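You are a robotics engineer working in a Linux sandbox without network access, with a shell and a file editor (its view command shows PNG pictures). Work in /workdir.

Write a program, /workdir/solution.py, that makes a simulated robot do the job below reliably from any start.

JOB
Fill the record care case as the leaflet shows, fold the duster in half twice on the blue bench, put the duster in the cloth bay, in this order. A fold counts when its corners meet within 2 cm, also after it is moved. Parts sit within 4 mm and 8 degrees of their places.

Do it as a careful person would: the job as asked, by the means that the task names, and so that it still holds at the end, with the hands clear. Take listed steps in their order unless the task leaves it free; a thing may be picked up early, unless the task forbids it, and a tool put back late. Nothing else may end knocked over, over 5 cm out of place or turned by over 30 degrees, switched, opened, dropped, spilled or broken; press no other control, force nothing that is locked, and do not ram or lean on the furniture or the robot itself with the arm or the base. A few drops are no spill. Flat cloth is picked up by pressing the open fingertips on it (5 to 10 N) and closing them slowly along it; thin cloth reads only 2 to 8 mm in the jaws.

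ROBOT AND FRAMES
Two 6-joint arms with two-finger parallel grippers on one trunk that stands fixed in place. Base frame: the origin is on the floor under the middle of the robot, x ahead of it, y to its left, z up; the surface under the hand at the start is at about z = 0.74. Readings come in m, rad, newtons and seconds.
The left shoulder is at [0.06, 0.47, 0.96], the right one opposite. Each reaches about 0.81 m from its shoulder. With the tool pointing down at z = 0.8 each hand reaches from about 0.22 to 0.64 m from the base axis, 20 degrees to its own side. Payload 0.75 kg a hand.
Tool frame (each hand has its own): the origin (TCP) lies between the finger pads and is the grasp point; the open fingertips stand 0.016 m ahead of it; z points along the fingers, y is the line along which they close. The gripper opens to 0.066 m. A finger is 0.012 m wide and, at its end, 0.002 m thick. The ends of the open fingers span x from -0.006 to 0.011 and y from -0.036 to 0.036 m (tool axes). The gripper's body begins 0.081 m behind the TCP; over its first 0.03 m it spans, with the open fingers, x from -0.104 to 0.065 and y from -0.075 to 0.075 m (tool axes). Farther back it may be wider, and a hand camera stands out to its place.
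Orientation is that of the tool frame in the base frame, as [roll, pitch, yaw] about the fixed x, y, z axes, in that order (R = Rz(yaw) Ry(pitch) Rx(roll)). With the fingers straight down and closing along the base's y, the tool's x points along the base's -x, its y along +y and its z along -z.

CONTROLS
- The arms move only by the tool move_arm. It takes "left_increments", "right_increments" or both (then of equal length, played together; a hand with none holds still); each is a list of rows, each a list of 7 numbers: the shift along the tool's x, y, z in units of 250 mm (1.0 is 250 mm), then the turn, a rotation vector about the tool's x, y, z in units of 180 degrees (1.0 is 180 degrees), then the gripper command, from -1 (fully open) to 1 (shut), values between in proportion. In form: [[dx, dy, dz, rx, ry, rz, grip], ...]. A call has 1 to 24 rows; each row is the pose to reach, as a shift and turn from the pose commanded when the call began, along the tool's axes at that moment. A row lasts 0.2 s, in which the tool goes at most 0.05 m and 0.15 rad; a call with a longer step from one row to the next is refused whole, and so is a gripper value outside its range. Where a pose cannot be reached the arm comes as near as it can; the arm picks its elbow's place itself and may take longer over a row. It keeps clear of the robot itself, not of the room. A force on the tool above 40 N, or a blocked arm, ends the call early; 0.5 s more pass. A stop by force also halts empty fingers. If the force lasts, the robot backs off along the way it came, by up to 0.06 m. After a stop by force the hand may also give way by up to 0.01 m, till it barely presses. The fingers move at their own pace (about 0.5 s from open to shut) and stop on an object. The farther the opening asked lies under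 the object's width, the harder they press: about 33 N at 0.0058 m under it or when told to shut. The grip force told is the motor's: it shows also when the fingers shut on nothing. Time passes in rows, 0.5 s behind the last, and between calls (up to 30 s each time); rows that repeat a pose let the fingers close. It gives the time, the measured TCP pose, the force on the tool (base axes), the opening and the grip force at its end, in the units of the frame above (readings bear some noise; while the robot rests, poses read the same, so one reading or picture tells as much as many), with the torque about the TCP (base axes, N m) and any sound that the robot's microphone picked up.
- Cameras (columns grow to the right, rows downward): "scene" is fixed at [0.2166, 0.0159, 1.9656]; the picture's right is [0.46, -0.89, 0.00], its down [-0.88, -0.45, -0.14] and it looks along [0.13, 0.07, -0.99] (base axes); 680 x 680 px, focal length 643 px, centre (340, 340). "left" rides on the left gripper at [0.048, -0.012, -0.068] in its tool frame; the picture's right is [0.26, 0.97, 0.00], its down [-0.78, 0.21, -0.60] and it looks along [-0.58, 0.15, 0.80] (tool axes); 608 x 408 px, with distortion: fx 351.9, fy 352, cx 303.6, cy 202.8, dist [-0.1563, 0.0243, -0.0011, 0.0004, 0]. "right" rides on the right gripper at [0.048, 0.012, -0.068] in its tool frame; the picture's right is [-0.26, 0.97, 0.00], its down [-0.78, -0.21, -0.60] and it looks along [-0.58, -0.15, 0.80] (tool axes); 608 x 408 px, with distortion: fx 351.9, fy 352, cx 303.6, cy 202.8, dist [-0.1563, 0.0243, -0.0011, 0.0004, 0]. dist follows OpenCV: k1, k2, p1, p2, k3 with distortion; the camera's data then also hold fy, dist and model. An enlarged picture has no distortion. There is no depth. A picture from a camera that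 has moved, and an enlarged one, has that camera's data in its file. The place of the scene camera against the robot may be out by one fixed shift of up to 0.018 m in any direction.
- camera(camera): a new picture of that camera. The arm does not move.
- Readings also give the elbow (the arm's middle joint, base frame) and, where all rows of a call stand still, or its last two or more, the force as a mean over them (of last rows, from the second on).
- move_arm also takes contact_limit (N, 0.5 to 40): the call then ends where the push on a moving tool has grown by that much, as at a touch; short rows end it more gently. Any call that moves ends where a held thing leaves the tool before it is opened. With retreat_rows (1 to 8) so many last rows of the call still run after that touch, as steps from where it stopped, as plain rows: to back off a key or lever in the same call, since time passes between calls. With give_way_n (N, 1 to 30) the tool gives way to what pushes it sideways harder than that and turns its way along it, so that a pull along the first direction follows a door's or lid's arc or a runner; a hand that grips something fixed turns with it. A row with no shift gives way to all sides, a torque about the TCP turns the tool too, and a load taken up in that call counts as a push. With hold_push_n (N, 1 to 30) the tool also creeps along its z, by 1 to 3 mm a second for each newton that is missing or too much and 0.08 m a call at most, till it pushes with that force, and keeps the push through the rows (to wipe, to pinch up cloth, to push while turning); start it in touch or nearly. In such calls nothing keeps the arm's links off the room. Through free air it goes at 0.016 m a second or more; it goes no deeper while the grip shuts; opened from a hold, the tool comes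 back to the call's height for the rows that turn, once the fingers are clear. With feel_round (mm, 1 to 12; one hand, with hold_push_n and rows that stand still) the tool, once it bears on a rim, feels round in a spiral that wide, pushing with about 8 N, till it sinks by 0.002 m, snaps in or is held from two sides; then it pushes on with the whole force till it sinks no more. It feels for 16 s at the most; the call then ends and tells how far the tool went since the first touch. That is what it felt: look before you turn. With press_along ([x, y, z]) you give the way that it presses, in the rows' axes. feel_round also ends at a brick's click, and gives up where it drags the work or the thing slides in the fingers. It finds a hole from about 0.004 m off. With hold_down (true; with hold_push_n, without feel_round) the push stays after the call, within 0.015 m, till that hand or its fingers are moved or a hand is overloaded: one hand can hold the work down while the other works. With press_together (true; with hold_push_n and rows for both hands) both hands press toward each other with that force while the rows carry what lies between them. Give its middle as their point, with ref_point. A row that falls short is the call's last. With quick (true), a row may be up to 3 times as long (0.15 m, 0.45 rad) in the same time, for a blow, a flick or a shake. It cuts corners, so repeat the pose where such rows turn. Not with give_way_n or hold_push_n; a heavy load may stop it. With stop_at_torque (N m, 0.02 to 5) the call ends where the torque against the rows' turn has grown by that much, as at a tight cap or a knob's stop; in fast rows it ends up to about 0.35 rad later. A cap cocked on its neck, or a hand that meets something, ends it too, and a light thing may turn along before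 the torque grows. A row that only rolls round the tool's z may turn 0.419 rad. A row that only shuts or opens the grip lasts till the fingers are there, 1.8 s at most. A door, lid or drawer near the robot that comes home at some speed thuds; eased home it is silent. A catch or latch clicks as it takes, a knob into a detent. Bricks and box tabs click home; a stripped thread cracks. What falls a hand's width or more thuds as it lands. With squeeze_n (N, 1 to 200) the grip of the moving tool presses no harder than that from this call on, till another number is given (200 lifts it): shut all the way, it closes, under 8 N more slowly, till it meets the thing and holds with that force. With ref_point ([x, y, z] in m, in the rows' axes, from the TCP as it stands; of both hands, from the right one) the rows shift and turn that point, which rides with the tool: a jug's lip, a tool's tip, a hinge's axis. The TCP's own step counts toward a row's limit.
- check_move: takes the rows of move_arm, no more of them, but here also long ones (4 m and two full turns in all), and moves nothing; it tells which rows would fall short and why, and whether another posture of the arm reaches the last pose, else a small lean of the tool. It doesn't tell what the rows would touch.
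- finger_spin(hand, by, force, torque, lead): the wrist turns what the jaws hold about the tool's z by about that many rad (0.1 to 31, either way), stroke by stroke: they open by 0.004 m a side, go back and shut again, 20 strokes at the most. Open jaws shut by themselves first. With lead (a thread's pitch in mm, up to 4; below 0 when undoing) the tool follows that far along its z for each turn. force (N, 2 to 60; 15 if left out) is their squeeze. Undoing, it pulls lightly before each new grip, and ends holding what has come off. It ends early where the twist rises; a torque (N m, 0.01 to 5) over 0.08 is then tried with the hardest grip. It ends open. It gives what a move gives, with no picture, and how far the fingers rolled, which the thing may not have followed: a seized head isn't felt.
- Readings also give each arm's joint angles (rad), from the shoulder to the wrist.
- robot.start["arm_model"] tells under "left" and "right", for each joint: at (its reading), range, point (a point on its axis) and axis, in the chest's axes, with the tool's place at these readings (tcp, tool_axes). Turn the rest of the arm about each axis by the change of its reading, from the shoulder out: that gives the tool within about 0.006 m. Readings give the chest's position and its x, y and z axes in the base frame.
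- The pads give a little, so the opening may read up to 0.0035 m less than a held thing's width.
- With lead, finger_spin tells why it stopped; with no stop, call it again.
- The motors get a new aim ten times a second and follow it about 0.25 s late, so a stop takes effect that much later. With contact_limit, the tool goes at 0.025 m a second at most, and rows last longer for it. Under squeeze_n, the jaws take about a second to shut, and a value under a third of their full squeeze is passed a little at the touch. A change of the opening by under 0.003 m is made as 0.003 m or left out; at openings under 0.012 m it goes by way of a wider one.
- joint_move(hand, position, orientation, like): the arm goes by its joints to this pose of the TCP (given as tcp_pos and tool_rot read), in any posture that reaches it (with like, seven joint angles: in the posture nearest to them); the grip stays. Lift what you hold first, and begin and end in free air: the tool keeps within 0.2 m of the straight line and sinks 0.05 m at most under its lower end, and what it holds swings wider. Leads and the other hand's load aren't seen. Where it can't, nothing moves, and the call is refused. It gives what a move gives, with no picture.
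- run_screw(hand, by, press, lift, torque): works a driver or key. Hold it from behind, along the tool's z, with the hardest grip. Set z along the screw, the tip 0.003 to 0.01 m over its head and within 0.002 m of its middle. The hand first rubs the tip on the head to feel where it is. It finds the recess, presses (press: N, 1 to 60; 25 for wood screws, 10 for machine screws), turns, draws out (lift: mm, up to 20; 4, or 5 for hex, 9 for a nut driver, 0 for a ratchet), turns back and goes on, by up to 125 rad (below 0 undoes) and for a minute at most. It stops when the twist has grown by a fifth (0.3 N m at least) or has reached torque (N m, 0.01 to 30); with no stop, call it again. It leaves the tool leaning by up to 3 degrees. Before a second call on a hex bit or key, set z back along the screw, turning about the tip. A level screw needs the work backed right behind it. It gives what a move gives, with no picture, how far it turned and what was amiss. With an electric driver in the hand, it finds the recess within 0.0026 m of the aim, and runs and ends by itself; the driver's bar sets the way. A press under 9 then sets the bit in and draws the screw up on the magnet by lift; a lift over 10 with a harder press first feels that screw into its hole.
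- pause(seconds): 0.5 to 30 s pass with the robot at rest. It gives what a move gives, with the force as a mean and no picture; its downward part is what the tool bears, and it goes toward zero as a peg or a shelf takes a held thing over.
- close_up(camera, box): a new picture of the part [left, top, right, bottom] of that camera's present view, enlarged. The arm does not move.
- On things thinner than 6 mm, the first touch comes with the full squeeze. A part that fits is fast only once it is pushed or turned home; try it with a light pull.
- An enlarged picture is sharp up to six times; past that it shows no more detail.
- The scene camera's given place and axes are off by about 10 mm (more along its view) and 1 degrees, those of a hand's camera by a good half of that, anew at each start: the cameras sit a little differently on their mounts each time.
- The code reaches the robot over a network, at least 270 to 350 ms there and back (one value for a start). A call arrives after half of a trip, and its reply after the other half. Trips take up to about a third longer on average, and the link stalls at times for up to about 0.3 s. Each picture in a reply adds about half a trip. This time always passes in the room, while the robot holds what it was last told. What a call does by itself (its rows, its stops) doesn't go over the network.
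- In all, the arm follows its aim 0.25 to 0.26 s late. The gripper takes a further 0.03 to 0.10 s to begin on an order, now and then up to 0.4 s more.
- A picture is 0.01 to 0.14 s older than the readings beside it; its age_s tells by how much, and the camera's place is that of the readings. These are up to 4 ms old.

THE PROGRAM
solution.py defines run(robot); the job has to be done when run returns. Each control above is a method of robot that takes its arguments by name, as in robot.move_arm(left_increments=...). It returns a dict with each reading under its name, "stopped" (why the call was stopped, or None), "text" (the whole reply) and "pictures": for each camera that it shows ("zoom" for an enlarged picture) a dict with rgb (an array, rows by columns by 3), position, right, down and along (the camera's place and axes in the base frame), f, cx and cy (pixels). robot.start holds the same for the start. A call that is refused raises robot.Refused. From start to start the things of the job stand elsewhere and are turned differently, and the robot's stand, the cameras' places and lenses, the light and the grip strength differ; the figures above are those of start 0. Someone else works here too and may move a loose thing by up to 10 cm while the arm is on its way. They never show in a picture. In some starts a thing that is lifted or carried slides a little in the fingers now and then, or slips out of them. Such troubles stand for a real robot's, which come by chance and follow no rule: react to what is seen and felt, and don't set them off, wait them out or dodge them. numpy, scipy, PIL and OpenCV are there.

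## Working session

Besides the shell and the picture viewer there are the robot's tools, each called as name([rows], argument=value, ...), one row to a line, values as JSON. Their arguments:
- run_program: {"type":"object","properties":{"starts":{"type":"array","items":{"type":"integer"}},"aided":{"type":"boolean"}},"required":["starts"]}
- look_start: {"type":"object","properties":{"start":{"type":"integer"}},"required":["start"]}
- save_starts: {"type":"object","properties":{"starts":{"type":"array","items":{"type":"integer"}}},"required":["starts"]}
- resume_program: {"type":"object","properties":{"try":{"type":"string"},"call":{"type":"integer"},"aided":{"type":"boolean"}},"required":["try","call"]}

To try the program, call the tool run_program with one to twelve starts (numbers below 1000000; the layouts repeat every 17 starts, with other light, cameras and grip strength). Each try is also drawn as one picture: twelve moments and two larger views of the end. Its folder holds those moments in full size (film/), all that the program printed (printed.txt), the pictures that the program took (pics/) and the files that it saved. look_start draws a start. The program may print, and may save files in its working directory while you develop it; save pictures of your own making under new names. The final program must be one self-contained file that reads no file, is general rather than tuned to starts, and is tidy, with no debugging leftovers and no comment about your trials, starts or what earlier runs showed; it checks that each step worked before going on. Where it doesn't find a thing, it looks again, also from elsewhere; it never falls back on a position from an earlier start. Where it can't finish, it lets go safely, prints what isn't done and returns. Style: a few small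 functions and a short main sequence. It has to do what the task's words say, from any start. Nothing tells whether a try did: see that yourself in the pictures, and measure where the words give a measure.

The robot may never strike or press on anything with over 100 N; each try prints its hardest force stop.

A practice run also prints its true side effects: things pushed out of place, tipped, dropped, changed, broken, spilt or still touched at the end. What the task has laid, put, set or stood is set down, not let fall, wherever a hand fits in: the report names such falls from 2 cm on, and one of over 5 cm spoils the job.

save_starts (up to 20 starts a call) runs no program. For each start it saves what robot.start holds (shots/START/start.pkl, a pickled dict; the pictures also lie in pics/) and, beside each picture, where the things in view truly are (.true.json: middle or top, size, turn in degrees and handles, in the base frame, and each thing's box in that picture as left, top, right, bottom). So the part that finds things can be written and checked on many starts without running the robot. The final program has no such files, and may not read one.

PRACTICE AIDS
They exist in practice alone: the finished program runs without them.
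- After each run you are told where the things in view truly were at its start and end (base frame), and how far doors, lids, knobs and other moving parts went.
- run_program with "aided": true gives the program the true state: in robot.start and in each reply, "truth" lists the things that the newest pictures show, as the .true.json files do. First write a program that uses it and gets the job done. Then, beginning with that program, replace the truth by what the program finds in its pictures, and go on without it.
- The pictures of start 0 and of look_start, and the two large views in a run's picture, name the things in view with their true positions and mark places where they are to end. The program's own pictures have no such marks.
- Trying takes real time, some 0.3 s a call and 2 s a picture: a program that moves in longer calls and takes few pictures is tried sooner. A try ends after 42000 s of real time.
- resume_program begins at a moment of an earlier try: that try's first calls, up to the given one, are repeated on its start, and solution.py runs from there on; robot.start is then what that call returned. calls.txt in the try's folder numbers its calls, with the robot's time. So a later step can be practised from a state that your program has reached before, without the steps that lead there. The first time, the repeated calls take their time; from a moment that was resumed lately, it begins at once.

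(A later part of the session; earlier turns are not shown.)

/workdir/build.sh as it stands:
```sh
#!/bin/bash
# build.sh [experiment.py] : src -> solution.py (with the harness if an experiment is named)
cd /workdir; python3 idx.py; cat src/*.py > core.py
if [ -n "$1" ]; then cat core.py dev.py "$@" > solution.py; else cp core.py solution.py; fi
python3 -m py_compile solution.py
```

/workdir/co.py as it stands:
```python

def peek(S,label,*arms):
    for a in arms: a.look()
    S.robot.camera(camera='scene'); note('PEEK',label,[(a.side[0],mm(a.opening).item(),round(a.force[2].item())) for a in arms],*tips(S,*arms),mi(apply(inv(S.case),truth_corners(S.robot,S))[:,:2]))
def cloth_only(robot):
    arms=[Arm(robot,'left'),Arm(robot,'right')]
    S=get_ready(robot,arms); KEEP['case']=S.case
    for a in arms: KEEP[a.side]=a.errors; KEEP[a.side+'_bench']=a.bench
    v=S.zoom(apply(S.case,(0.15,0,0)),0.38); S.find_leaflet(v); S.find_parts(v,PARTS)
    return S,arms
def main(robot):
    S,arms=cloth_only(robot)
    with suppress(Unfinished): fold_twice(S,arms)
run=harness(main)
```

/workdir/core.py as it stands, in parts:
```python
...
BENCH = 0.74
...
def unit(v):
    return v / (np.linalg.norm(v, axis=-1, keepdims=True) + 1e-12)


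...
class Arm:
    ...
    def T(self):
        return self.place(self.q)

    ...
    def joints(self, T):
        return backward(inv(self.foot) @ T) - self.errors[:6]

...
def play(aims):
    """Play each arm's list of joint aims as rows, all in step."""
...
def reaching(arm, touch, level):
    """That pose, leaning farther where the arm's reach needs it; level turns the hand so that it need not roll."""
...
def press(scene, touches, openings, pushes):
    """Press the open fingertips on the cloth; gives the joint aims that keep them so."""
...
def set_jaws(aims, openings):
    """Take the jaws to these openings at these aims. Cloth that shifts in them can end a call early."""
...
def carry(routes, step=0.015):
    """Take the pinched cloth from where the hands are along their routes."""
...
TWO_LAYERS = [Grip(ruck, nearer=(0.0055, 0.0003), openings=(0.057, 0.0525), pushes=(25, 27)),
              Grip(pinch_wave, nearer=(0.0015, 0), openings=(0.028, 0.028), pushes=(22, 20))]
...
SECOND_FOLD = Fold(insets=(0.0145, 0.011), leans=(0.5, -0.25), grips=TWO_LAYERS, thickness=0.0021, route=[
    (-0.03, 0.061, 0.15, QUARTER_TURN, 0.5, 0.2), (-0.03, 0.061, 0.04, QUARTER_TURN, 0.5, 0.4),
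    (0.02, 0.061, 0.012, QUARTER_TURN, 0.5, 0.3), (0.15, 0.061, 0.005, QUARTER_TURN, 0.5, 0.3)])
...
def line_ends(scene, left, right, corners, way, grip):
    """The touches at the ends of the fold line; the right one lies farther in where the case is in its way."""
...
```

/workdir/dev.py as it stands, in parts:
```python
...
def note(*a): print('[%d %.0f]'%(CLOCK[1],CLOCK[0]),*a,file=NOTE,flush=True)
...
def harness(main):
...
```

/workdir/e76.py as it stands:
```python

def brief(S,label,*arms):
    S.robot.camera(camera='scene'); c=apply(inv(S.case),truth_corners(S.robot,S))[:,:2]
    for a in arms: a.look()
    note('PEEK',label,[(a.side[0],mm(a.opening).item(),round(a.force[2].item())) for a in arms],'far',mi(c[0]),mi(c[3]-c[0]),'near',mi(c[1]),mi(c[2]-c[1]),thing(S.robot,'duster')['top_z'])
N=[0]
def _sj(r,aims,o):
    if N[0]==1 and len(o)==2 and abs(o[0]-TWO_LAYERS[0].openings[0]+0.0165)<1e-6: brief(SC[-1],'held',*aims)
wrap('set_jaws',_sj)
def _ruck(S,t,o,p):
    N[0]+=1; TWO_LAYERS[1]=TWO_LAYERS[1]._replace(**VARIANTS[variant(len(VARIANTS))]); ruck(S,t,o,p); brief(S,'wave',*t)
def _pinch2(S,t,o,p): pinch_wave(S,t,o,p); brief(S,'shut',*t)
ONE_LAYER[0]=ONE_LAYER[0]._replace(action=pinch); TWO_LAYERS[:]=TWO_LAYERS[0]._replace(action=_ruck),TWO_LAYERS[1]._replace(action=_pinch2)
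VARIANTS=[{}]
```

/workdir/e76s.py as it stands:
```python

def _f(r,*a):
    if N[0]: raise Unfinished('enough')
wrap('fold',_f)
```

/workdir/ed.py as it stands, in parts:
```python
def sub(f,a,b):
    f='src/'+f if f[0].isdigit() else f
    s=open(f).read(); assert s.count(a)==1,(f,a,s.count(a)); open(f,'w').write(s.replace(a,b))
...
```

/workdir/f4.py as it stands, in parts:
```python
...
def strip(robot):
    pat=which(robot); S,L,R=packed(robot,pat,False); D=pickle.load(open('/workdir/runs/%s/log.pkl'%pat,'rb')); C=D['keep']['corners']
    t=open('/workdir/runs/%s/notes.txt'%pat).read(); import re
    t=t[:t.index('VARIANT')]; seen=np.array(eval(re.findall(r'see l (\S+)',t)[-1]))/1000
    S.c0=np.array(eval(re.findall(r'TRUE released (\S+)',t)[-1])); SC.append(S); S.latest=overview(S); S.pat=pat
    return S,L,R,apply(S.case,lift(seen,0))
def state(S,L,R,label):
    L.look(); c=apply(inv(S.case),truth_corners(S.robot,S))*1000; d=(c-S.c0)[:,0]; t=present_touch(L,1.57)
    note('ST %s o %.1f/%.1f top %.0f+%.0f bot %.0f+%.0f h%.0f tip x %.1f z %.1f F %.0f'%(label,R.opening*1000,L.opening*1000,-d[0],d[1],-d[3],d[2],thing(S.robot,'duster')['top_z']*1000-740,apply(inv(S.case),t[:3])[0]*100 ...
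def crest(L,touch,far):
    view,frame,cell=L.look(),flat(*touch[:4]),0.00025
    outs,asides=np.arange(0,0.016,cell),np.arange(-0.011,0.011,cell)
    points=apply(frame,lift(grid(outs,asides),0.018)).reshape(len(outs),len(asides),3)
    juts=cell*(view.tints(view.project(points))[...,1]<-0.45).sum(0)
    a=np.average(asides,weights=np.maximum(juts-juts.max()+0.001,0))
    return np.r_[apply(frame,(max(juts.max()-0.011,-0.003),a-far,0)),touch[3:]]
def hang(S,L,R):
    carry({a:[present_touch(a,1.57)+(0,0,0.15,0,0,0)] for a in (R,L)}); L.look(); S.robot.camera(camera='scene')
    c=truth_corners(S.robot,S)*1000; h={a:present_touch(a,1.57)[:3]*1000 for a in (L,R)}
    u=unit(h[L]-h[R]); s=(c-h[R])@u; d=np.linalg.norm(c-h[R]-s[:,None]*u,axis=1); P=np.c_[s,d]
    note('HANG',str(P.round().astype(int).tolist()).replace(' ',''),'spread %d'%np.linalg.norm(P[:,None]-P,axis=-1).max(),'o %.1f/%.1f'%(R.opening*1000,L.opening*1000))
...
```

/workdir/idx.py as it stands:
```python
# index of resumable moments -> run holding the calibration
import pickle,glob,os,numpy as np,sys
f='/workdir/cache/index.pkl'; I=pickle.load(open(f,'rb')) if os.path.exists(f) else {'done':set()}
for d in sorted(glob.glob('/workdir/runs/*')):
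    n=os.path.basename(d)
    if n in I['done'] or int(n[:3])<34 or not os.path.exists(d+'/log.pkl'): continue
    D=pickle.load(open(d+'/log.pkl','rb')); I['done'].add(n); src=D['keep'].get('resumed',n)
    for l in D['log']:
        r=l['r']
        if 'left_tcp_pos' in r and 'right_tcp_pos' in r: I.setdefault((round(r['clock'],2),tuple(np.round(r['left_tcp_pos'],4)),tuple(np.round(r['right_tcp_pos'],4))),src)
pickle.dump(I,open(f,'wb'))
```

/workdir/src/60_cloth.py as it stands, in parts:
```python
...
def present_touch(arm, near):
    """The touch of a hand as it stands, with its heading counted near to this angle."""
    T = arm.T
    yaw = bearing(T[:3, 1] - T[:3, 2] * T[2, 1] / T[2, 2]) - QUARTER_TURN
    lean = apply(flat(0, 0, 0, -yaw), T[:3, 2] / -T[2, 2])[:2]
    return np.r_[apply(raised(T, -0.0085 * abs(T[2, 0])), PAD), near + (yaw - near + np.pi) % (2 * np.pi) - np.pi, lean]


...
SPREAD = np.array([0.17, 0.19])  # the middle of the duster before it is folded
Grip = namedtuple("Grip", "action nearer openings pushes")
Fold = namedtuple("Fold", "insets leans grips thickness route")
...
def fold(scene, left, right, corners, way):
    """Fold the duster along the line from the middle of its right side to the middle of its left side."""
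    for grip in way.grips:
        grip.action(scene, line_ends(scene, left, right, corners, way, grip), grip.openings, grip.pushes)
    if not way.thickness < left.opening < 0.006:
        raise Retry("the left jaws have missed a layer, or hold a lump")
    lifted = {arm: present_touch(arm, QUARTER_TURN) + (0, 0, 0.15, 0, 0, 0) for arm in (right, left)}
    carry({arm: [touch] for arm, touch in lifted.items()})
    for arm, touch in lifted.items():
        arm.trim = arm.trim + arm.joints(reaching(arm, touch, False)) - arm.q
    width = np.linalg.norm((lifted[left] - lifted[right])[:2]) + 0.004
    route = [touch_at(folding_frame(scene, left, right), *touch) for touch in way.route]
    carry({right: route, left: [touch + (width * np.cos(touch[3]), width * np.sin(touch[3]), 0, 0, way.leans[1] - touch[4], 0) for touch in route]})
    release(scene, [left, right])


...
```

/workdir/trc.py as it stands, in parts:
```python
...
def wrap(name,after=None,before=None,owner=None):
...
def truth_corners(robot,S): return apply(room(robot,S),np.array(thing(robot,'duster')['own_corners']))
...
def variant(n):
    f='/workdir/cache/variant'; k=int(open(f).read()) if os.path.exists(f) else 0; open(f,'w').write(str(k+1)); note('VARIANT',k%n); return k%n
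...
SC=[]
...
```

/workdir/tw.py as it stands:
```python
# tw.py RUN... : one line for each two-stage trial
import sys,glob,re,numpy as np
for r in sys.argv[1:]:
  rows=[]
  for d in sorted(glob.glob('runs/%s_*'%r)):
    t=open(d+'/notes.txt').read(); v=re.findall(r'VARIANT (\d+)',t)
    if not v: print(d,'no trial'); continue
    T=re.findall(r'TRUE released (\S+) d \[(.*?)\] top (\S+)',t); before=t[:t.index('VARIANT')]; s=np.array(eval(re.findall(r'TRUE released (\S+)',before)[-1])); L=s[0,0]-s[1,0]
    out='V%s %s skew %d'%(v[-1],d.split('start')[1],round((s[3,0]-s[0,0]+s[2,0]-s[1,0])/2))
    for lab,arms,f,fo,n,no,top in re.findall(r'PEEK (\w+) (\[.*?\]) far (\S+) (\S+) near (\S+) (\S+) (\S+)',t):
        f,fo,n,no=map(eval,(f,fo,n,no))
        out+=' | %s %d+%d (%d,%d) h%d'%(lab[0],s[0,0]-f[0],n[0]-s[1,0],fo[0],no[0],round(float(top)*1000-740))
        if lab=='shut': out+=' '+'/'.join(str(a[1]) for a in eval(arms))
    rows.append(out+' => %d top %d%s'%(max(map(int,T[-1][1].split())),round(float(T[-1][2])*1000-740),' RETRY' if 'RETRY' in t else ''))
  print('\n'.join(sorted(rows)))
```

```bash
cd /workdir && cat > e88.py <<'E'
VARIANTS=[dict(openings=(0.028,0.064),pushes=(22,27)),dict(openings=(0.028,0.061),pushes=(22,22))]
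def _hang(r,routes,*a):
    S=SC and SC[-1]
    if N[0] and len(routes)==2 and min(a.T[2,3] for a in routes)>BENCH+0.1:
        R,L=routes; c=truth_corners(S.robot,S)*1000; h={a:present_touch(a,1.57)[:3]*1000 for a in (L,R)}
        u=unit(h[L]-h[R]); s=(c-h[R])@u; d=np.linalg.norm(c-h[R]-s[:,None]*u,axis=1); P=np.c_[s,d]
        note('HANG',str(P.round().astype(int).tolist()).replace(' ',''),'spread %d'%np.linalg.norm(P[:,None]-P,axis=-1).max(),'o %.1f/%.1f'%(R.opening*1000,L.opening*1000))
wrap('carry',_hang)
_fold=fold
def fold(S,L,R,c,way):
    return _fold(S,L,R,c,way._replace(thickness=0))
E
sed -i 's/if not way.thickness < left.opening < 0.006:/if not way.thickness < left.opening < LUMP:/' src/60_cloth.py && python3 - <<'E'
from ed import *
sub('src/60_cloth.py','Grip = namedtuple(','LUMP = 0.006  # more than this in the jaws is no plain fold\nGrip = namedtuple(')
E
echo "LUMP=0.02" >> e88.py; echo 0 > cache/variant; ./build.sh tr.py trc.py e76.py e88.py e76s.py co.py
```

```text
(no output)
```

run_program(starts=[2041,223,2013,1905,2027,2029,2030,2031,2046,2048,2058,2059], aided=true)

```text
start 2041: the program ran to its end; ended at 373 s after 165 calls; force stops 0; side effects: none; picture: runs/188_start2041/film.png
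truly, at the start (base frame, m): wash bottle middle [0.651, -0.145, 0.788], turned -109.0 degrees; stylus fluid bottle middle [0.596, -0.24, 0.771], turned -86.0 degrees; stylus brush middle [0.539, -0.373, 0.761], turned -102.0 degrees; record weight middle [0.619, -0.073, 0.762], turned -94.0 degrees; single adapter middle [0.542, -0.129, 0.754], turned -108.0 degrees; bubble level middle [0.643, -0.209, 0.753], turned -93.0 degrees; record brush middle [0.581, 0.018, 0.755], turned -45.0 degrees; spare stylus pod middle [0.547, -0.258, 0.756], turned -78.0 degrees; duster middle [0.47, 0.271, 0.742], its own corners [[0.301, 0.39, 0.741], [0.341, 0.115, 0.741], [0.637, 0.146, 0.741], [0.594, 0.438, 0.741]], 98% lying open; blue bench top [0.625, 0.1, 0.74], turned -90.0 degrees; cloth bay top [0.4, -0.071, 0.746], turned -90.0 degrees; record care case middle [0.4, -0.155, 0.755], turned -90.0 degrees
truly, at the end (base frame, m): wash bottle middle [0.651, -0.145, 0.788], turned -109.0 degrees; stylus fluid bottle middle [0.596, -0.24, 0.771], turned -86.0 degrees; stylus brush middle [0.539, -0.373, 0.761], turned -102.0 degrees; record weight middle [0.619, -0.073, 0.762], turned -94.0 degrees; single adapter middle [0.542, -0.129, 0.754], turned -108.0 degrees; bubble level middle [0.643, -0.209, 0.753], turned -93.0 degrees; record brush middle [0.581, 0.018, 0.755], turned -45.0 degrees; spare stylus pod middle [0.547, -0.258, 0.756], turned -78.0 degrees; duster middle [0.353, 0.159, 0.743], its own corners [[0.286, 0.227, 0.741], [0.299, 0.246, 0.741], [0.3, 0.247, 0.741], [0.268, 0.215, 0.741]], 28% lying open; blue bench top [0.625, 0.1, 0.74], turned -90.0 degrees; cloth bay top [0.4, -0.071, 0.746], turned -90.0 degrees

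start 223: the program ran to its end; ended at 373 s after 165 calls; force stops 0; side effects: none; picture: runs/188_start223/film.png
truly, at the start (base frame, m): wash bottle middle [0.595, -0.103, 0.788], turned -98.0 degrees; stylus fluid bottle middle [0.651, -0.128, 0.771], turned -69.0 degrees; stylus brush middle [0.581, -0.349, 0.761], turned -61.0 degrees; record weight middle [0.64, -0.028, 0.762], turned -97.0 degrees; single adapter middle [0.561, -0.18, 0.754], turned -74.0 degrees; bubble level middle [0.638, -0.187, 0.753], turned -108.0 degrees; record brush middle [0.568, 0.007, 0.755], turned -88.0 degrees; spare stylus pod middle [0.586, -0.261, 0.756], turned -70.0 degrees; duster middle [0.47, 0.271, 0.742], its own corners [[0.301, 0.39, 0.741], [0.341, 0.115, 0.741], [0.637, 0.146, 0.741], [0.594, 0.438, 0.741]], 98% lying open; blue bench top [0.625, 0.1, 0.74], turned -90.0 degrees; cloth bay top [0.4, -0.071, 0.746], turned -90.0 degrees; record care case middle [0.4, -0.155, 0.755], turned -90.0 degrees
truly, at the end (base frame, m): wash bottle middle [0.595, -0.103, 0.788], turned -98.0 degrees; stylus fluid bottle middle [0.651, -0.128, 0.771], turned -69.0 degrees; stylus brush middle [0.581, -0.349, 0.761], turned -61.0 degrees; record weight middle [0.64, -0.028, 0.762], turned -97.0 degrees; single adapter middle [0.561, -0.18, 0.754], turned -74.0 degrees; bubble level middle [0.638, -0.187, 0.753], turned -108.0 degrees; record brush middle [0.568, 0.007, 0.755], turned -88.0 degrees; spare stylus pod middle [0.586, -0.261, 0.756], turned -70.0 degrees; duster middle [0.349, 0.154, 0.745], its own corners [[0.286, 0.224, 0.741], [0.299, 0.234, 0.742], [0.267, 0.22, 0.741], [0.267, 0.213, 0.741]], 27% lying open; blue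 bench top [0.625, 0.1, 0.74], turned -90.0 degrees; cloth bay top [0.4, -0.071, 0.746], turned -90.0 degrees

start 2013: the program ran to its end; ended at 387 s after 165 calls; force stops 0; side effects: none; picture: runs/188_start2013/film.png
truly, at the start (base frame, m): wash bottle middle [0.683, -0.301, 0.788], turned -70.0 degrees; stylus fluid bottle middle [0.623, -0.301, 0.771], turned -59.0 degrees; stylus brush middle [0.65, -0.492, 0.761], turned -99.0 degrees; record weight middle [0.635, -0.212, 0.762], turned -78.0 degrees; single adapter middle [0.541, -0.311, 0.754], turned -95.0 degrees; bubble level middle [0.613, -0.451, 0.753], turned -89.0 degrees; record brush middle [0.543, -0.22, 0.755], turned -88.0 degrees; spare stylus pod middle [0.684, -0.413, 0.756], turned -61.0 degrees; duster middle [0.47, 0.071, 0.742], its own corners [[0.301, 0.19, 0.741], [0.341, -0.085, 0.741], [0.637, -0.054, 0.741], [0.594, 0.238, 0.741]], 98% lying open; blue bench top [0.625, -0.1, 0.74], turned -90.0 degrees; cloth bay top [0.4, -0.271, 0.746], turned -90.0 degrees; record care case middle [0.4, -0.355, 0.755], turned -90.0 degrees
truly, at the end (base frame, m): wash bottle middle [0.683, -0.301, 0.788], turned -70.0 degrees; stylus fluid bottle middle [0.623, -0.301, 0.771], turned -59.0 degrees; stylus brush middle [0.65, -0.492, 0.761], turned -99.0 degrees; record weight middle [0.635, -0.212, 0.762], turned -78.0 degrees; single adapter middle [0.541, -0.311, 0.754], turned -95.0 degrees; bubble level middle [0.613, -0.451, 0.753], turned -89.0 degrees; record brush middle [0.543, -0.22, 0.755], turned -88.0 degrees; spare stylus pod middle [0.684, -0.413, 0.756], turned -61.0 degrees; duster middle [0.358, 0.149, 0.742], its own corners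 [[0.296, 0.226, 0.741], [0.308, 0.23, 0.743], [0.291, 0.224, 0.742], [0.295, 0.225, 0.741]], 27% lying open; blue bench top [0.625, -0.1, 0.74], turned -90.0 degrees; cloth bay top [0.4, -0.271, 0.746], turned -90.0 degrees; record care case middle [0.4, -0.355, 0.755], turned -90.0 degrees

start 1905: the program ran to its end; ended at 379 s after 170 calls; force stops 0; side effects: none; picture: runs/188_start1905/film.png
truly, at the start (base frame, m): wash bottle middle [0.651, -0.145, 0.788], turned -109.0 degrees; stylus fluid bottle middle [0.596, -0.24, 0.771], turned -86.0 degrees; stylus brush middle [0.539, -0.373, 0.761], turned -102.0 degrees; record weight middle [0.619, -0.073, 0.762], turned -94.0 degrees; single adapter middle [0.542, -0.129, 0.754], turned -108.0 degrees; bubble level middle [0.643, -0.209, 0.753], turned -93.0 degrees; record brush middle [0.581, 0.018, 0.755], turned -45.0 degrees; spare stylus pod middle [0.547, -0.258, 0.756], turned -78.0 degrees; duster middle [0.47, 0.271, 0.742], its own corners [[0.301, 0.39, 0.741], [0.341, 0.115, 0.741], [0.637, 0.146, 0.741], [0.594, 0.438, 0.741]], 98% lying open; blue bench top [0.625, 0.1, 0.74], turned -90.0 degrees; cloth bay top [0.4, -0.071, 0.746], turned -90.0 degrees; record care case middle [0.4, -0.155, 0.755], turned -90.0 degrees
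truly, at the end (base frame, m): wash bottle middle [0.651, -0.145, 0.788], turned -109.0 degrees; stylus fluid bottle middle [0.596, -0.24, 0.771], turned -86.0 degrees; stylus brush middle [0.539, -0.373, 0.761], turned -102.0 degrees; record weight middle [0.619, -0.073, 0.762], turned -94.0 degrees; single adapter middle [0.542, -0.129, 0.754], turned -108.0 degrees; bubble level middle [0.643, -0.209, 0.753], turned -93.0 degrees; record brush middle [0.581, 0.018, 0.755], turned -45.0 degrees; spare stylus pod middle [0.547, -0.258, 0.756], turned -78.0 degrees; duster middle [0.35, 0.16, 0.743], its own corners [[0.29, 0.238, 0.741], [0.299, 0.241, 0.742], [0.287, 0.238, 0.742], [0.273, 0.224, 0.741]], 28% lying open; blue bench top [0.625, 0.1, 0.74], turned -90.0 degrees; cloth bay top [0.4, -0.071, 0.746], turned -90.0 degrees

start 2027: the program ran to its end; ended at 370 s after 165 calls; force stops 0; side effects: none; picture: runs/188_start2027/film.png
truly, at the start (base frame, m): wash bottle middle [0.652, -0.155, 0.788], turned -71.0 degrees; stylus fluid bottle middle [0.706, -0.163, 0.771], turned -68.0 degrees; stylus brush middle [0.587, -0.321, 0.761], turned -76.0 degrees; record weight middle [0.635, -0.062, 0.762], turned -55.0 degrees; single adapter middle [0.554, -0.172, 0.754], turned -95.0 degrees; bubble level middle [0.549, -0.273, 0.753], turned -105.0 degrees; record brush middle [0.542, -0.004, 0.755], turned -98.0 degrees; spare stylus pod middle [0.63, -0.255, 0.756], turned -56.0 degrees; duster middle [0.47, 0.271, 0.742], its own corners [[0.301, 0.39, 0.741], [0.341, 0.115, 0.741], [0.637, 0.146, 0.741], [0.594, 0.438, 0.741]], 98% lying open; blue bench top [0.625, 0.1, 0.74], turned -90.0 degrees; cloth bay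 top [0.4, -0.071, 0.746], turned -90.0 degrees
truly, at the end (base frame, m): wash bottle middle [0.652, -0.155, 0.788], turned -71.0 degrees; stylus fluid bottle middle [0.706, -0.163, 0.771], turned -68.0 degrees; stylus brush middle [0.587, -0.321, 0.761], turned -76.0 degrees; record weight middle [0.635, -0.062, 0.762], turned -55.0 degrees; single adapter middle [0.554, -0.172, 0.754], turned -95.0 degrees; bubble level middle [0.549, -0.273, 0.753], turned -105.0 degrees; record brush middle [0.542, -0.004, 0.755], turned -98.0 degrees; spare stylus pod middle [0.63, -0.255, 0.756], turned -56.0 degrees; duster middle [0.352, 0.159, 0.742], its own corners [[0.289, 0.236, 0.741], [0.288, 0.233, 0.744], [0.286, 0.233, 0.742], [0.288, 0.234, 0.741]], 26% lying open; blue bench top [0.625, 0.1, 0.74], turned -90.0 degrees; cloth bay top [0.4, -0.071, 0.746], turned -90.0 degrees

start 2029: the program ran to its end; ended at 369 s after 163 calls; force stops 0; side effects: none; picture: runs/188_start2029/film.png
truly, at the start (base frame, m): wash bottle middle [0.654, -0.119, 0.788], turned -104.0 degrees; stylus fluid bottle middle [0.691, -0.204, 0.771], turned -108.0 degrees; stylus brush middle [0.551, -0.305, 0.761], turned -102.0 degrees; record weight middle [0.633, -0.049, 0.762], turned -87.0 degrees; single adapter middle [0.566, -0.147, 0.754], turned -69.0 degrees; bubble level middle [0.608, -0.239, 0.753], turned -111.0 degrees; record brush middle [0.545, -0.042, 0.755], turned -100.0 degrees; spare stylus pod middle [0.548, -0.225, 0.756], turned -54.0 degrees; duster middle [0.47, 0.271, 0.742], its own corners [[0.301, 0.39, 0.741], [0.341, 0.115, 0.741], [0.637, 0.146, 0.741], [0.594, 0.438, 0.741]], 98% lying open; blue bench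 top [0.625, 0.1, 0.74], turned -90.0 degrees; cloth bay top [0.4, -0.071, 0.746], turned -90.0 degrees; record care case middle [0.4, -0.155, 0.755], turned -90.0 degrees
truly, at the end (base frame, m): wash bottle middle [0.654, -0.119, 0.788], turned -104.0 degrees; stylus fluid bottle middle [0.691, -0.204, 0.771], turned -108.0 degrees; stylus brush middle [0.551, -0.305, 0.761], turned -102.0 degrees; record weight middle [0.633, -0.049, 0.762], turned -87.0 degrees; single adapter middle [0.566, -0.147, 0.754], turned -69.0 degrees; bubble level middle [0.608, -0.239, 0.753], turned -111.0 degrees; record brush middle [0.545, -0.042, 0.755], turned -100.0 degrees; spare stylus pod middle [0.548, -0.225, 0.756], turned -54.0 degrees; duster middle [0.344, 0.151, 0.743], its own corners [[0.282, 0.227, 0.741], [0.281, 0.225, 0.741], [0.264, 0.213, 0.742], [0.265, 0.214, 0.741]], 28% lying open; blue bench top [0.625, 0.1, 0.74], turned -90.0 degrees; cloth bay top [0.4, -0.071, 0.746], turned -90.0 degrees

start 2030: the program ran to its end; ended at 384 s after 162 calls; force stops 0; side effects: none; picture: runs/188_start2030/film.png
truly, at the start (base frame, m): wash bottle middle [0.683, -0.301, 0.788], turned -70.0 degrees; stylus fluid bottle middle [0.623, -0.301, 0.771], turned -59.0 degrees; stylus brush middle [0.65, -0.492, 0.761], turned -99.0 degrees; record weight middle [0.635, -0.212, 0.762], turned -78.0 degrees; single adapter middle [0.541, -0.311, 0.754], turned -95.0 degrees; bubble level middle [0.613, -0.451, 0.753], turned -89.0 degrees; record brush middle [0.543, -0.22, 0.755], turned -88.0 degrees; spare stylus pod middle [0.684, -0.413, 0.756], turned -61.0 degrees; duster middle [0.47, 0.071, 0.742], its own corners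 [[0.301, 0.19, 0.741], [0.341, -0.085, 0.741], [0.637, -0.054, 0.741], [0.594, 0.238, 0.741]], 98% lying open; blue bench top [0.625, -0.1, 0.74], turned -90.0 degrees; cloth bay top [0.4, -0.271, 0.746], turned -90.0 degrees; record care case middle [0.4, -0.355, 0.755], turned -90.0 degrees
truly, at the end (base frame, m): wash bottle middle [0.683, -0.301, 0.788], turned -70.0 degrees; stylus fluid bottle middle [0.623, -0.301, 0.771], turned -59.0 degrees; stylus brush middle [0.65, -0.492, 0.761], turned -99.0 degrees; record weight middle [0.635, -0.212, 0.762], turned -78.0 degrees; single adapter middle [0.541, -0.311, 0.754], turned -95.0 degrees; bubble level middle [0.613, -0.451, 0.753], turned -89.0 degrees; record brush middle [0.543, -0.22, 0.755], turned -88.0 degrees; spare stylus pod middle [0.684, -0.413, 0.756], turned -61.0 degrees; duster middle [0.355, 0.15, 0.742], its own corners [[0.288, 0.224, 0.741], [0.299, 0.228, 0.743], [0.283, 0.221, 0.742], [0.287, 0.223, 0.741]], 27% lying open; blue bench top [0.625, -0.1, 0.74], turned -90.0 degrees; cloth bay top [0.4, -0.271, 0.746], turned -90.0 degrees; record care case middle [0.4, -0.355, 0.755], turned -90.0 degrees

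start 2031: the program ran to its end; ended at 401 s after 169 calls; force stops 0; side effects: none; picture: runs/188_start2031/film.png
truly, at the start (base frame, m): wash bottle middle [0.616, -0.142, 0.788], turned -70.0 degrees; stylus fluid bottle middle [0.6, -0.244, 0.771], turned -57.0 degrees; stylus brush middle [0.507, -0.371, 0.761], turned -93.0 degrees; record weight middle [0.55, -0.088, 0.762], turned -85.0 degrees; single adapter middle [0.551, -0.167, 0.754], turned -82.0 degrees; bubble level middle [0.548, -0.248, 0.753], turned -85.0 degrees; record brush middle [0.567, 0.009, 0.755], turned -91.0 degrees; spare stylus pod middle [0.62, -0.322, 0.756], turned -108.0 degrees; duster middle [0.47, 0.271, 0.742], its own corners [[0.301, 0.39, 0.741], [0.341, 0.115, 0.741], [0.637, 0.146, 0.741], [0.594, 0.438, 0.741]], 98% lying open; blue bench top [0.625, 0.1, 0.74], turned -90.0 degrees; cloth bay top [0.4, -0.071, 0.746], turned -90.0 degrees; record care case middle [0.4, -0.155, 0.755], turned -90.0 degrees; leaflet middle [0.765, -0.087, 0.873], turned -93.0 degrees
truly, at the end (base frame, m): wash bottle middle [0.616, -0.142, 0.788], turned -70.0 degrees; stylus fluid bottle middle [0.6, -0.244, 0.771], turned -57.0 degrees; stylus brush middle [0.507, -0.371, 0.761], turned -93.0 degrees; record weight middle [0.55, -0.088, 0.762], turned -85.0 degrees; single adapter middle [0.551, -0.167, 0.754], turned -82.0 degrees; bubble level middle [0.548, -0.248, 0.753], turned -85.0 degrees; record brush middle [0.567, 0.009, 0.755], turned -91.0 degrees; spare stylus pod middle [0.62, -0.322, 0.756], turned -108.0 degrees; duster middle [0.356, 0.169, 0.744], its own corners [[0.302, 0.253, 0.741], [0.303, 0.251, 0.744], [0.304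, 0.252, 0.742], [0.294, 0.247, 0.741]], 26% lying open; blue bench top [0.625, 0.1, 0.74], turned -90.0 degrees; cloth bay top [0.4, -0.071, 0.746], turned -90.0 degrees

start 2046: the program ran to its end; ended at 508 s after 224 calls; force stops 0; side effects: none; picture: runs/188_start2046/film.png
truly, at the start (base frame, m): wash bottle middle [0.654, -0.119, 0.788], turned -104.0 degrees; stylus fluid bottle middle [0.691, -0.204, 0.771], turned -108.0 degrees; stylus brush middle [0.551, -0.305, 0.761], turned -102.0 degrees; record weight middle [0.633, -0.049, 0.762], turned -87.0 degrees; single adapter middle [0.566, -0.147, 0.754], turned -69.0 degrees; bubble level middle [0.608, -0.239, 0.753], turned -111.0 degrees; record brush middle [0.545, -0.042, 0.755], turned -100.0 degrees; spare stylus pod middle [0.548, -0.225, 0.756], turned -54.0 degrees; duster middle [0.47, 0.271, 0.742], its own corners [[0.301, 0.39, 0.741], [0.341, 0.115, 0.741], [0.637, 0.146, 0.741], [0.594, 0.438, 0.741]], 98% lying open; blue bench top [0.625, 0.1, 0.74], turned -90.0 degrees; cloth bay top [0.4, -0.071, 0.746], turned -90.0 degrees; record care case middle [0.4, -0.155, 0.755], turned -90.0 degrees
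truly, at the end (base frame, m): wash bottle middle [0.654, -0.119, 0.788], turned -104.0 degrees; stylus fluid bottle middle [0.691, -0.204, 0.771], turned -108.0 degrees; stylus brush middle [0.551, -0.305, 0.761], turned -102.0 degrees; record weight middle [0.633, -0.049, 0.762], turned -87.0 degrees; single adapter middle [0.566, -0.147, 0.754], turned -69.0 degrees; bubble level middle [0.608, -0.239, 0.753], turned -111.0 degrees; record brush middle [0.545, -0.042, 0.755], turned -100.0 degrees; spare stylus pod middle [0.548, -0.225, 0.756], turned -54.0 degrees; duster middle [0.352, 0.157, 0.742], its own corners [[0.286, 0.232, 0.741], [0.284, 0.228, 0.744], [0.283, 0.228, 0.742], [0.284, 0.229, 0.741]], 27% lying open; blue bench top [0.625, 0.1, 0.74], turned -90.0 degrees; cloth bay top [0.4, -0.071, 0.746], turned -90.0 degrees

start 2048: the program ran to its end; ended at 390 s after 166 calls; force stops 0; side effects: none; picture: runs/188_start2048/film.png
truly, at the start (base frame, m): wash bottle middle [0.616, -0.142, 0.788], turned -70.0 degrees; stylus fluid bottle middle [0.6, -0.244, 0.771], turned -57.0 degrees; stylus brush middle [0.507, -0.371, 0.761], turned -93.0 degrees; record weight middle [0.55, -0.088, 0.762], turned -85.0 degrees; single adapter middle [0.551, -0.167, 0.754], turned -82.0 degrees; bubble level middle [0.548, -0.248, 0.753], turned -85.0 degrees; record brush middle [0.567, 0.009, 0.755], turned -91.0 degrees; spare stylus pod middle [0.62, -0.322, 0.756], turned -108.0 degrees; duster middle [0.47, 0.271, 0.742], its own corners [[0.301, 0.39, 0.741], [0.341, 0.115, 0.741], [0.637, 0.146, 0.741], [0.594, 0.438, 0.741]], 98% lying open; blue bench top [0.625, 0.1, 0.74], turned -90.0 degrees; cloth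 bay top [0.4, -0.071, 0.746], turned -90.0 degrees; record care case middle [0.4, -0.155, 0.755], turned -90.0 degrees
truly, at the end (base frame, m): wash bottle middle [0.616, -0.142, 0.788], turned -70.0 degrees; stylus fluid bottle middle [0.6, -0.244, 0.771], turned -57.0 degrees; stylus brush middle [0.507, -0.371, 0.761], turned -93.0 degrees; record weight middle [0.55, -0.088, 0.762], turned -85.0 degrees; single adapter middle [0.551, -0.167, 0.754], turned -82.0 degrees; bubble level middle [0.548, -0.248, 0.753], turned -85.0 degrees; record brush middle [0.567, 0.009, 0.755], turned -91.0 degrees; spare stylus pod middle [0.62, -0.322, 0.756], turned -108.0 degrees; duster middle [0.353, 0.161, 0.743], its own corners [[0.29, 0.237, 0.741], [0.304, 0.247, 0.742], [0.301, 0.248, 0.741], [0.273, 0.221, 0.742]], 28% lying open; blue bench top [0.625, 0.1, 0.74], turned -90.0 degrees; cloth bay top [0.4, -0.071, 0.746], turned -90.0 degrees

start 2058: the program ran to its end; ended at 380 s after 164 calls; force stops 0; side effects: none; picture: runs/188_start2058/film.png
truly, at the start (base frame, m): wash bottle middle [0.651, -0.145, 0.788], turned -109.0 degrees; stylus fluid bottle middle [0.596, -0.24, 0.771], turned -86.0 degrees; stylus brush middle [0.539, -0.373, 0.761], turned -102.0 degrees; record weight middle [0.619, -0.073, 0.762], turned -94.0 degrees; single adapter middle [0.542, -0.129, 0.754], turned -108.0 degrees; bubble level middle [0.643, -0.209, 0.753], turned -93.0 degrees; record brush middle [0.581, 0.018, 0.755], turned -45.0 degrees; spare stylus pod middle [0.547, -0.258, 0.756], turned -78.0 degrees; duster middle [0.47, 0.271, 0.742], its own corners [[0.301, 0.39, 0.741], [0.341, 0.115, 0.741], [0.637, 0.146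, 0.741], [0.594, 0.438, 0.741]], 98% lying open; blue bench top [0.625, 0.1, 0.74], turned -90.0 degrees; cloth bay top [0.4, -0.071, 0.746], turned -90.0 degrees; record care case middle [0.4, -0.155, 0.755], turned -90.0 degrees
truly, at the end (base frame, m): wash bottle middle [0.651, -0.145, 0.788], turned -109.0 degrees; stylus fluid bottle middle [0.596, -0.24, 0.771], turned -86.0 degrees; stylus brush middle [0.539, -0.373, 0.761], turned -102.0 degrees; record weight middle [0.619, -0.073, 0.762], turned -94.0 degrees; single adapter middle [0.542, -0.129, 0.754], turned -108.0 degrees; bubble level middle [0.643, -0.209, 0.753], turned -93.0 degrees; record brush middle [0.581, 0.018, 0.755], turned -45.0 degrees; spare stylus pod middle [0.547, -0.258, 0.756], turned -78.0 degrees; duster middle [0.345, 0.157, 0.743], its own corners [[0.289, 0.239, 0.741], [0.282, 0.232, 0.743], [0.283, 0.236, 0.741], [0.271, 0.224, 0.741]], 27% lying open; blue bench top [0.625, 0.1, 0.74], turned -90.0 degrees; cloth bay top [0.4, -0.071, 0.746], turned -90.0 degrees

start 2059: the program ran to its end; ended at 389 s after 164 calls; force stops 0; side effects: none; picture: runs/188_start2059/film.png
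truly, at the start (base frame, m): wash bottle middle [0.595, -0.103, 0.788], turned -98.0 degrees; stylus fluid bottle middle [0.651, -0.128, 0.771], turned -69.0 degrees; stylus brush middle [0.581, -0.349, 0.761], turned -61.0 degrees; record weight middle [0.64, -0.028, 0.762], turned -97.0 degrees; single adapter middle [0.561, -0.18, 0.754], turned -74.0 degrees; bubble level middle [0.638, -0.187, 0.753], turned -108.0 degrees; record brush middle [0.568, 0.007, 0.755], turned -88.0 degrees; spare stylus pod middle [0.586, -0.261, 0.756], turned -70.0 degrees; duster middle [0.47, 0.271, 0.742], its own corners [[0.301, 0.39, 0.741], [0.341, 0.115, 0.741], [0.637, 0.146, 0.741], [0.594, 0.438, 0.741]], 98% lying open; blue bench top [0.625, 0.1, 0.74], turned -90.0 degrees; cloth bay top [0.4, -0.071, 0.746], turned -90.0 degrees; record care case middle [0.4, -0.155, 0.755], turned -90.0 degrees
truly, at the end (base frame, m): wash bottle middle [0.595, -0.103, 0.788], turned -98.0 degrees; stylus fluid bottle middle [0.651, -0.128, 0.771], turned -69.0 degrees; stylus brush middle [0.581, -0.349, 0.761], turned -61.0 degrees; record weight middle [0.64, -0.028, 0.762], turned -97.0 degrees; single adapter middle [0.561, -0.18, 0.754], turned -74.0 degrees; bubble level middle [0.638, -0.187, 0.753], turned -108.0 degrees; record brush middle [0.568, 0.007, 0.755], turned -88.0 degrees; spare stylus pod middle [0.586, -0.261, 0.756], turned -70.0 degrees; duster middle [0.351, 0.158, 0.742], its own corners [[0.283, 0.231, 0.741], [0.29, 0.234, 0.744], [0.283, 0.23, 0.743], [0.283, 0.23, 0.742]], 26% lying open; blue bench top [0.625, 0.1, 0.74], turned -90.0 degrees; cloth bay top [0.4, -0.071, 0.746], turned -90.0 degrees
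```

```bash
cd /workdir; python3 tw.py 188; grep -H HANG runs/188_*/notes.txt | cut -c10-150
```

```text
V0 2013 skew 0 | h 9+11 (1,-2) h17 | w 10+11 (0,-3) h21 | s 37+56 (0,-23) h36 3.2/2.8 => 18 top 18
V0 2030 skew -2 | h 12+11 (-1,-2) h16 | w 11+10 (-2,-1) h19 | s 37+50 (0,-16) h35 3.6/2.9 => 17 top 17
V0 2031 skew 1 | h 9+10 (2,0) h18 | w 9+9 (2,1) h19 | s 38+51 (3,0) h38 3.4/2.4 => 11 top 31
V0 2048 skew 1 | h 9+9 (2,0) h18 | w 10+7 (1,0) h20 | s 38+52 (6,-3) h36 2.2/2.0 => 40 top 16
V0 2059 skew -2 | h 8+11 (-1,-2) h17 | w 7+11 (-1,-2) h19 | s 32+51 (0,-8) h38 3.4/4.1 => 8 top 10
V0 223 skew 0 | h 9+11 (3,0) h17 | w 6+11 (2,0) h19 | s 30+59 (15,-31) h33 2.4/3.1 => 38 top 27
V1 1905 skew 2 | h 9+10 (2,1) h19 | w 8+10 (2,1) h20 | s 32+59 (4,-19) h37 2.4/2.4 => 31 top 18
V1 2027 skew -2 | h 12+11 (-2,-3) h17 | w 12+9 (-2,-3) h19 | s 34+40 (-1,-4) h39 2.6/2.9 => 4 top 10
V1 2029 skew -2 | h 8+10 (-1,-2) h18 | w 7+10 (-2,-2) h19 | s 34+41 (15,-5) h39 3.4/2.7 => 23 top 28
V1 2041 skew 0 | h 8+11 (2,0) h17 | w 10+16 (2,0) h24 | s 33+53 (10,1) h36 2.5/2.9 => 45 top 17
V1 2046 skew -1 | h 7+11 (-1,-2) h14 | w 8+11 (0,-2) h20 | s 33+38 (0,-4) h37 2.5/4.3 => 5 top 10 RETRY
V1 2058 skew 0 | h 8+11 (2,0) h17 | w 8+11 (2,0) h20 | s 32+39 (4,-2) h39 3.1/2.7 => 23 top 19
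start1905/notes.txt:[156 337] HANG [[148,115],[150,93],[145,115],[135,132]] spread 41 o 2.4/2.4
start2013/notes.txt:[151 345] HANG [[145,116],[152,91],[147,115],[145,117]] spread 26 o 3.2/2.8
start2027/notes.txt:[151 333] HANG [[147,118],[144,113],[142,118],[143,117]] spread 6 o 2.6/2.9
start2029/notes.txt:[149 331] HANG [[145,116],[146,112],[127,138],[131,135]] spread 32 o 3.4/2.7
start2030/notes.txt:[148 346] HANG [[146,115],[144,99],[145,117],[144,117]] spread 17 o 3.6/2.9
start2031/notes.txt:[155 349] HANG [[153,111],[157,95],[156,99],[143,118]] spread 26 o 3.4/2.4
start2041/notes.txt:[151 334] HANG [[137,117],[154,100],[156,100],[125,134]] spread 45 o 2.5/2.9
start2046/notes.txt:[210 470] HANG [[144,117],[141,115],[140,120],[141,118]] spread 5 o 2.5/4.3
start2048/notes.txt:[152 346] HANG [[146,116],[159,96],[159,100],[131,134]] spread 46 o 2.2/2.0
start2058/notes.txt:[150 337] HANG [[146,117],[144,114],[144,118],[131,131]] spread 21 o 3.1/2.7
start2059/notes.txt:[150 350] HANG [[147,117],[144,107],[144,119],[144,118]] spread 12 o 3.4/3.6
start223/notes.txt:[151 328] HANG [[133,118],[144,98],[134,135],[124,136]] spread 42 o 2.4/3.1
```

```bash
cd /workdir && cat >> f4.py <<'E'
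def second(S,L,R,corners,w=0.028,F=20,far=0.0003,inset=0,steps=1,creep=0,roll=0,drag=0,lean=None,both=False,yaw=0):
    t=line_ends(S,L,R,corners,SECOND_FOLD,TWO_LAYERS[1]); t[L]=crest(L,t[L],far)+(0,-inset,0,yaw,0,roll); W=np.array([0.028,w])
    if lean is not None: t[L][4]=lean
    aims=press(S,t,W,(22,F))
    way={a:(a.joints(reaching(a,t[a]+(0.01,0,0,0,0,0),True))-a.joints(reaching(a,t[a],True)))/0.01*(a is L or both) for a in t}
    if drag:
        with suppress(Retry): play({a:[aims[a]+way[a]*drag*s for s in (0.25,0.5,0.75,1,1)] for a in t})
        state(S,L,R,'dragged')
    for k in np.r_[1:steps+1,steps]/steps: set_jaws({a:aims[a]+way[a]*(drag+k*creep) for a in t},W*(1-k))
    state(S,L,R,'shut'); carry({a:[present_touch(a,1.57)+(0,0,0.01,0,0,0)] for a in t},0.004); hang(S,L,R)
E
cat > e87.py <<'E'
V=[dict(creep=0.016,steps=3),dict(creep=-0.016,steps=3),dict(inset=-0.005),dict(F=6),dict(far=-0.003),dict(far=0.003)]
def main(robot):
    S,L,R,corners=strip(robot); k=variant(len(V)); note('V',V[k])
    second(S,L,R,corners,**V[k])
run=harness(main)
E
echo 0 > cache/variant; ./build.sh tr.py trc.py f4.py e87.py
```

```text
(no output)
```

resume_program(try="179_start2041", call=375, aided=true)

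```text
start 2041: the program ran to its end; ended at 964 s after 18 calls; force stops 0; side effects: rk cloth is still touched; picture: runs/189_start2041/film.png
truly, at the start (base frame, m): wash bottle middle [0.651, -0.145, 0.788], turned -109.0 degrees; stylus fluid bottle middle [0.596, -0.24, 0.771], turned -86.0 degrees; stylus brush middle [0.539, -0.373, 0.761], turned -102.0 degrees; record weight middle [0.619, -0.073, 0.762], turned -94.0 degrees; single adapter middle [0.542, -0.129, 0.754], turned -108.0 degrees; bubble level middle [0.643, -0.209, 0.753], turned -93.0 degrees; record brush middle [0.581, 0.018, 0.755], turned -45.0 degrees; spare stylus pod middle [0.547, -0.258, 0.756], turned -78.0 degrees; duster middle [0.47, 0.271, 0.742], its own corners [[0.301, 0.39, 0.741], [0.341, 0.115, 0.741], [0.637, 0.146, 0.741], [0.594, 0.438, 0.741]], 98% lying open; blue bench top [0.625, 0.1, 0.74], turned -90.0 degrees; cloth bay top [0.4, -0.071, 0.746], turned -90.0 degrees; record care case middle [0.4, -0.155, 0.755], turned -90.0 degrees
truly, at the end (base frame, m): wash bottle middle [0.467, -0.2, 0.794], turned -154.0 degrees; stylus fluid bottle middle [0.467, -0.256, 0.777], turned -101.0 degrees; stylus brush middle [0.466, -0.308, 0.767], turned 16.0 degrees; record weight middle [0.401, -0.204, 0.768], turned -108.0 degrees; single adapter middle [0.4, -0.264, 0.76], turned -47.0 degrees; bubble level middle [0.401, -0.313, 0.759], turned 148.0 degrees; record brush middle [0.335, -0.225, 0.761], turned -90.0 degrees; spare stylus pod middle [0.335, -0.308, 0.762], turned -1.0 degrees; duster middle [0.436, 0.119, 0.811], its own corners [[0.44, 0.214, 0.761], [0.423, 0.217, 0.767], [0.367, 0.122, 0.741], [0.501, 0.115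, 0.742]], 15% lying open; blue bench top [0.625, 0.1, 0.74], turned -90.0 degrees; cloth bay top [0.4, -0.071, 0.746], turned -90.0 degrees; record care case middle [0.4, -0.155, 0.755], turned -90.0 degrees; leaflet middle [0.796, -0.077, 0.873], turned -91.0 degrees
```

resume_program(try="179_start2041", call=375, aided=true)

```text
start 2041: the program ran to its end; ended at 964 s after 18 calls; force stops 0; side effects: rk cloth is still touched; picture: runs/190_start2041/film.png
truly, at the start (base frame, m): wash bottle middle [0.651, -0.145, 0.788], turned -109.0 degrees; stylus fluid bottle middle [0.596, -0.24, 0.771], turned -86.0 degrees; stylus brush middle [0.539, -0.373, 0.761], turned -102.0 degrees; record weight middle [0.619, -0.073, 0.762], turned -94.0 degrees; single adapter middle [0.542, -0.129, 0.754], turned -108.0 degrees; bubble level middle [0.643, -0.209, 0.753], turned -93.0 degrees; record brush middle [0.581, 0.018, 0.755], turned -45.0 degrees; spare stylus pod middle [0.547, -0.258, 0.756], turned -78.0 degrees; duster middle [0.47, 0.271, 0.742], its own corners [[0.301, 0.39, 0.741], [0.341, 0.115, 0.741], [0.637, 0.146, 0.741], [0.594, 0.438, 0.741]], 98% lying open; blue bench top [0.625, 0.1, 0.74], turned -90.0 degrees; cloth bay top [0.4, -0.071, 0.746], turned -90.0 degrees; record care case middle [0.4, -0.155, 0.755], turned -90.0 degrees
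truly, at the end (base frame, m): wash bottle middle [0.467, -0.2, 0.794], turned -154.0 degrees; stylus fluid bottle middle [0.467, -0.256, 0.777], turned -101.0 degrees; stylus brush middle [0.466, -0.308, 0.767], turned 16.0 degrees; record weight middle [0.401, -0.204, 0.768], turned -108.0 degrees; single adapter middle [0.4, -0.264, 0.76], turned -47.0 degrees; bubble level middle [0.401, -0.313, 0.759], turned 148.0 degrees; record brush middle [0.335, -0.225, 0.761], turned -90.0 degrees; spare stylus pod middle [0.335, -0.308, 0.762], turned -1.0 degrees; duster middle [0.428, 0.118, 0.814], its own corners [[0.434, 0.217, 0.763], [0.408, 0.214, 0.766], [0.375, 0.102, 0.741], [0.493, 0.141, 0.741]], 16% lying open; blue bench top [0.625, 0.1, 0.74], turned -90.0 degrees; cloth bay top [0.4, -0.071, 0.746], turned -90.0 degrees; record care case middle [0.4, -0.155, 0.755], turned -90.0 degrees; leaflet middle [0.796, -0.077, 0.873], turned -91.0 degrees
```

resume_program(try="179_start2041", call=375, aided=true)

```text
start 2041: the program ran to its end; ended at 965 s after 15 calls; force stops 0; side effects: rk cloth is still touched; picture: runs/191_start2041/film.png
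truly, at the start (base frame, m): wash bottle middle [0.651, -0.145, 0.788], turned -109.0 degrees; stylus fluid bottle middle [0.596, -0.24, 0.771], turned -86.0 degrees; stylus brush middle [0.539, -0.373, 0.761], turned -102.0 degrees; record weight middle [0.619, -0.073, 0.762], turned -94.0 degrees; single adapter middle [0.542, -0.129, 0.754], turned -108.0 degrees; bubble level middle [0.643, -0.209, 0.753], turned -93.0 degrees; record brush middle [0.581, 0.018, 0.755], turned -45.0 degrees; spare stylus pod middle [0.547, -0.258, 0.756], turned -78.0 degrees; duster middle [0.47, 0.271, 0.742], its own corners [[0.301, 0.39, 0.741], [0.341, 0.115, 0.741], [0.637, 0.146, 0.741], [0.594, 0.438, 0.741]], 98% lying open; blue bench top [0.625, 0.1, 0.74], turned -90.0 degrees; cloth bay top [0.4, -0.071, 0.746], turned -90.0 degrees; record care case middle [0.4, -0.155, 0.755], turned -90.0 degrees
truly, at the end (base frame, m): wash bottle middle [0.467, -0.2, 0.794], turned -154.0 degrees; stylus fluid bottle middle [0.467, -0.256, 0.777], turned -101.0 degrees; stylus brush middle [0.466, -0.308, 0.767], turned 16.0 degrees; record weight middle [0.401, -0.204, 0.768], turned -108.0 degrees; single adapter middle [0.4, -0.264, 0.76], turned -47.0 degrees; bubble level middle [0.401, -0.313, 0.759], turned 148.0 degrees; record brush middle [0.335, -0.225, 0.761], turned -90.0 degrees; spare stylus pod middle [0.335, -0.308, 0.762], turned -1.0 degrees; duster middle [0.435, 0.133, 0.835], its own corners [[0.437, 0.205, 0.767], [0.422, 0.207, 0.768], [0.417, 0.165, 0.741], [0.43, 0.158, 0.741]], 8% lying open; blue bench top [0.625, 0.1, 0.74], turned -90.0 degrees; cloth bay top [0.4, -0.071, 0.746], turned -90.0 degrees; record care case middle [0.4, -0.155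, 0.755], turned -90.0 degrees; leaflet middle [0.796, -0.077, 0.873], turned -91.0 degrees
```

resume_program(try="179_start2041", call=375, aided=true)

```text
start 2041: the program ran to its end; ended at 965 s after 15 calls; force stops 0; side effects: rk cloth is still touched; picture: runs/192_start2041/film.png
truly, at the start (base frame, m): wash bottle middle [0.651, -0.145, 0.788], turned -109.0 degrees; stylus fluid bottle middle [0.596, -0.24, 0.771], turned -86.0 degrees; stylus brush middle [0.539, -0.373, 0.761], turned -102.0 degrees; record weight middle [0.619, -0.073, 0.762], turned -94.0 degrees; single adapter middle [0.542, -0.129, 0.754], turned -108.0 degrees; bubble level middle [0.643, -0.209, 0.753], turned -93.0 degrees; record brush middle [0.581, 0.018, 0.755], turned -45.0 degrees; spare stylus pod middle [0.547, -0.258, 0.756], turned -78.0 degrees; duster middle [0.47, 0.271, 0.742], its own corners [[0.301, 0.39, 0.741], [0.341, 0.115, 0.741], [0.637, 0.146, 0.741], [0.594, 0.438, 0.741]], 98% lying open; blue bench top [0.625, 0.1, 0.74], turned -90.0 degrees; cloth bay top [0.4, -0.071, 0.746], turned -90.0 degrees; record care case middle [0.4, -0.155, 0.755], turned -90.0 degrees
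truly, at the end (base frame, m): wash bottle middle [0.467, -0.2, 0.794], turned -154.0 degrees; stylus fluid bottle middle [0.467, -0.256, 0.777], turned -101.0 degrees; stylus brush middle [0.466, -0.308, 0.767], turned 16.0 degrees; record weight middle [0.401, -0.204, 0.768], turned -108.0 degrees; single adapter middle [0.4, -0.264, 0.76], turned -47.0 degrees; bubble level middle [0.401, -0.313, 0.759], turned 148.0 degrees; record brush middle [0.335, -0.225, 0.761], turned -90.0 degrees; spare stylus pod middle [0.335, -0.308, 0.762], turned -1.0 degrees; duster middle [0.435, 0.115, 0.823], its own corners [[0.434, 0.204, 0.763], [0.422, 0.204, 0.766], [0.379, 0.093, 0.741], [0.49, 0.086, 0.741]], 12% lying open; blue bench top [0.625, 0.1, 0.74], turned -90.0 degrees; cloth bay top [0.4, -0.071, 0.746], turned -90.0 degrees; record care case middle [0.4, -0.155, 0.755], turned -90.0 degrees; leaflet middle [0.796, -0.077, 0.873], turned -91.0 degrees
```

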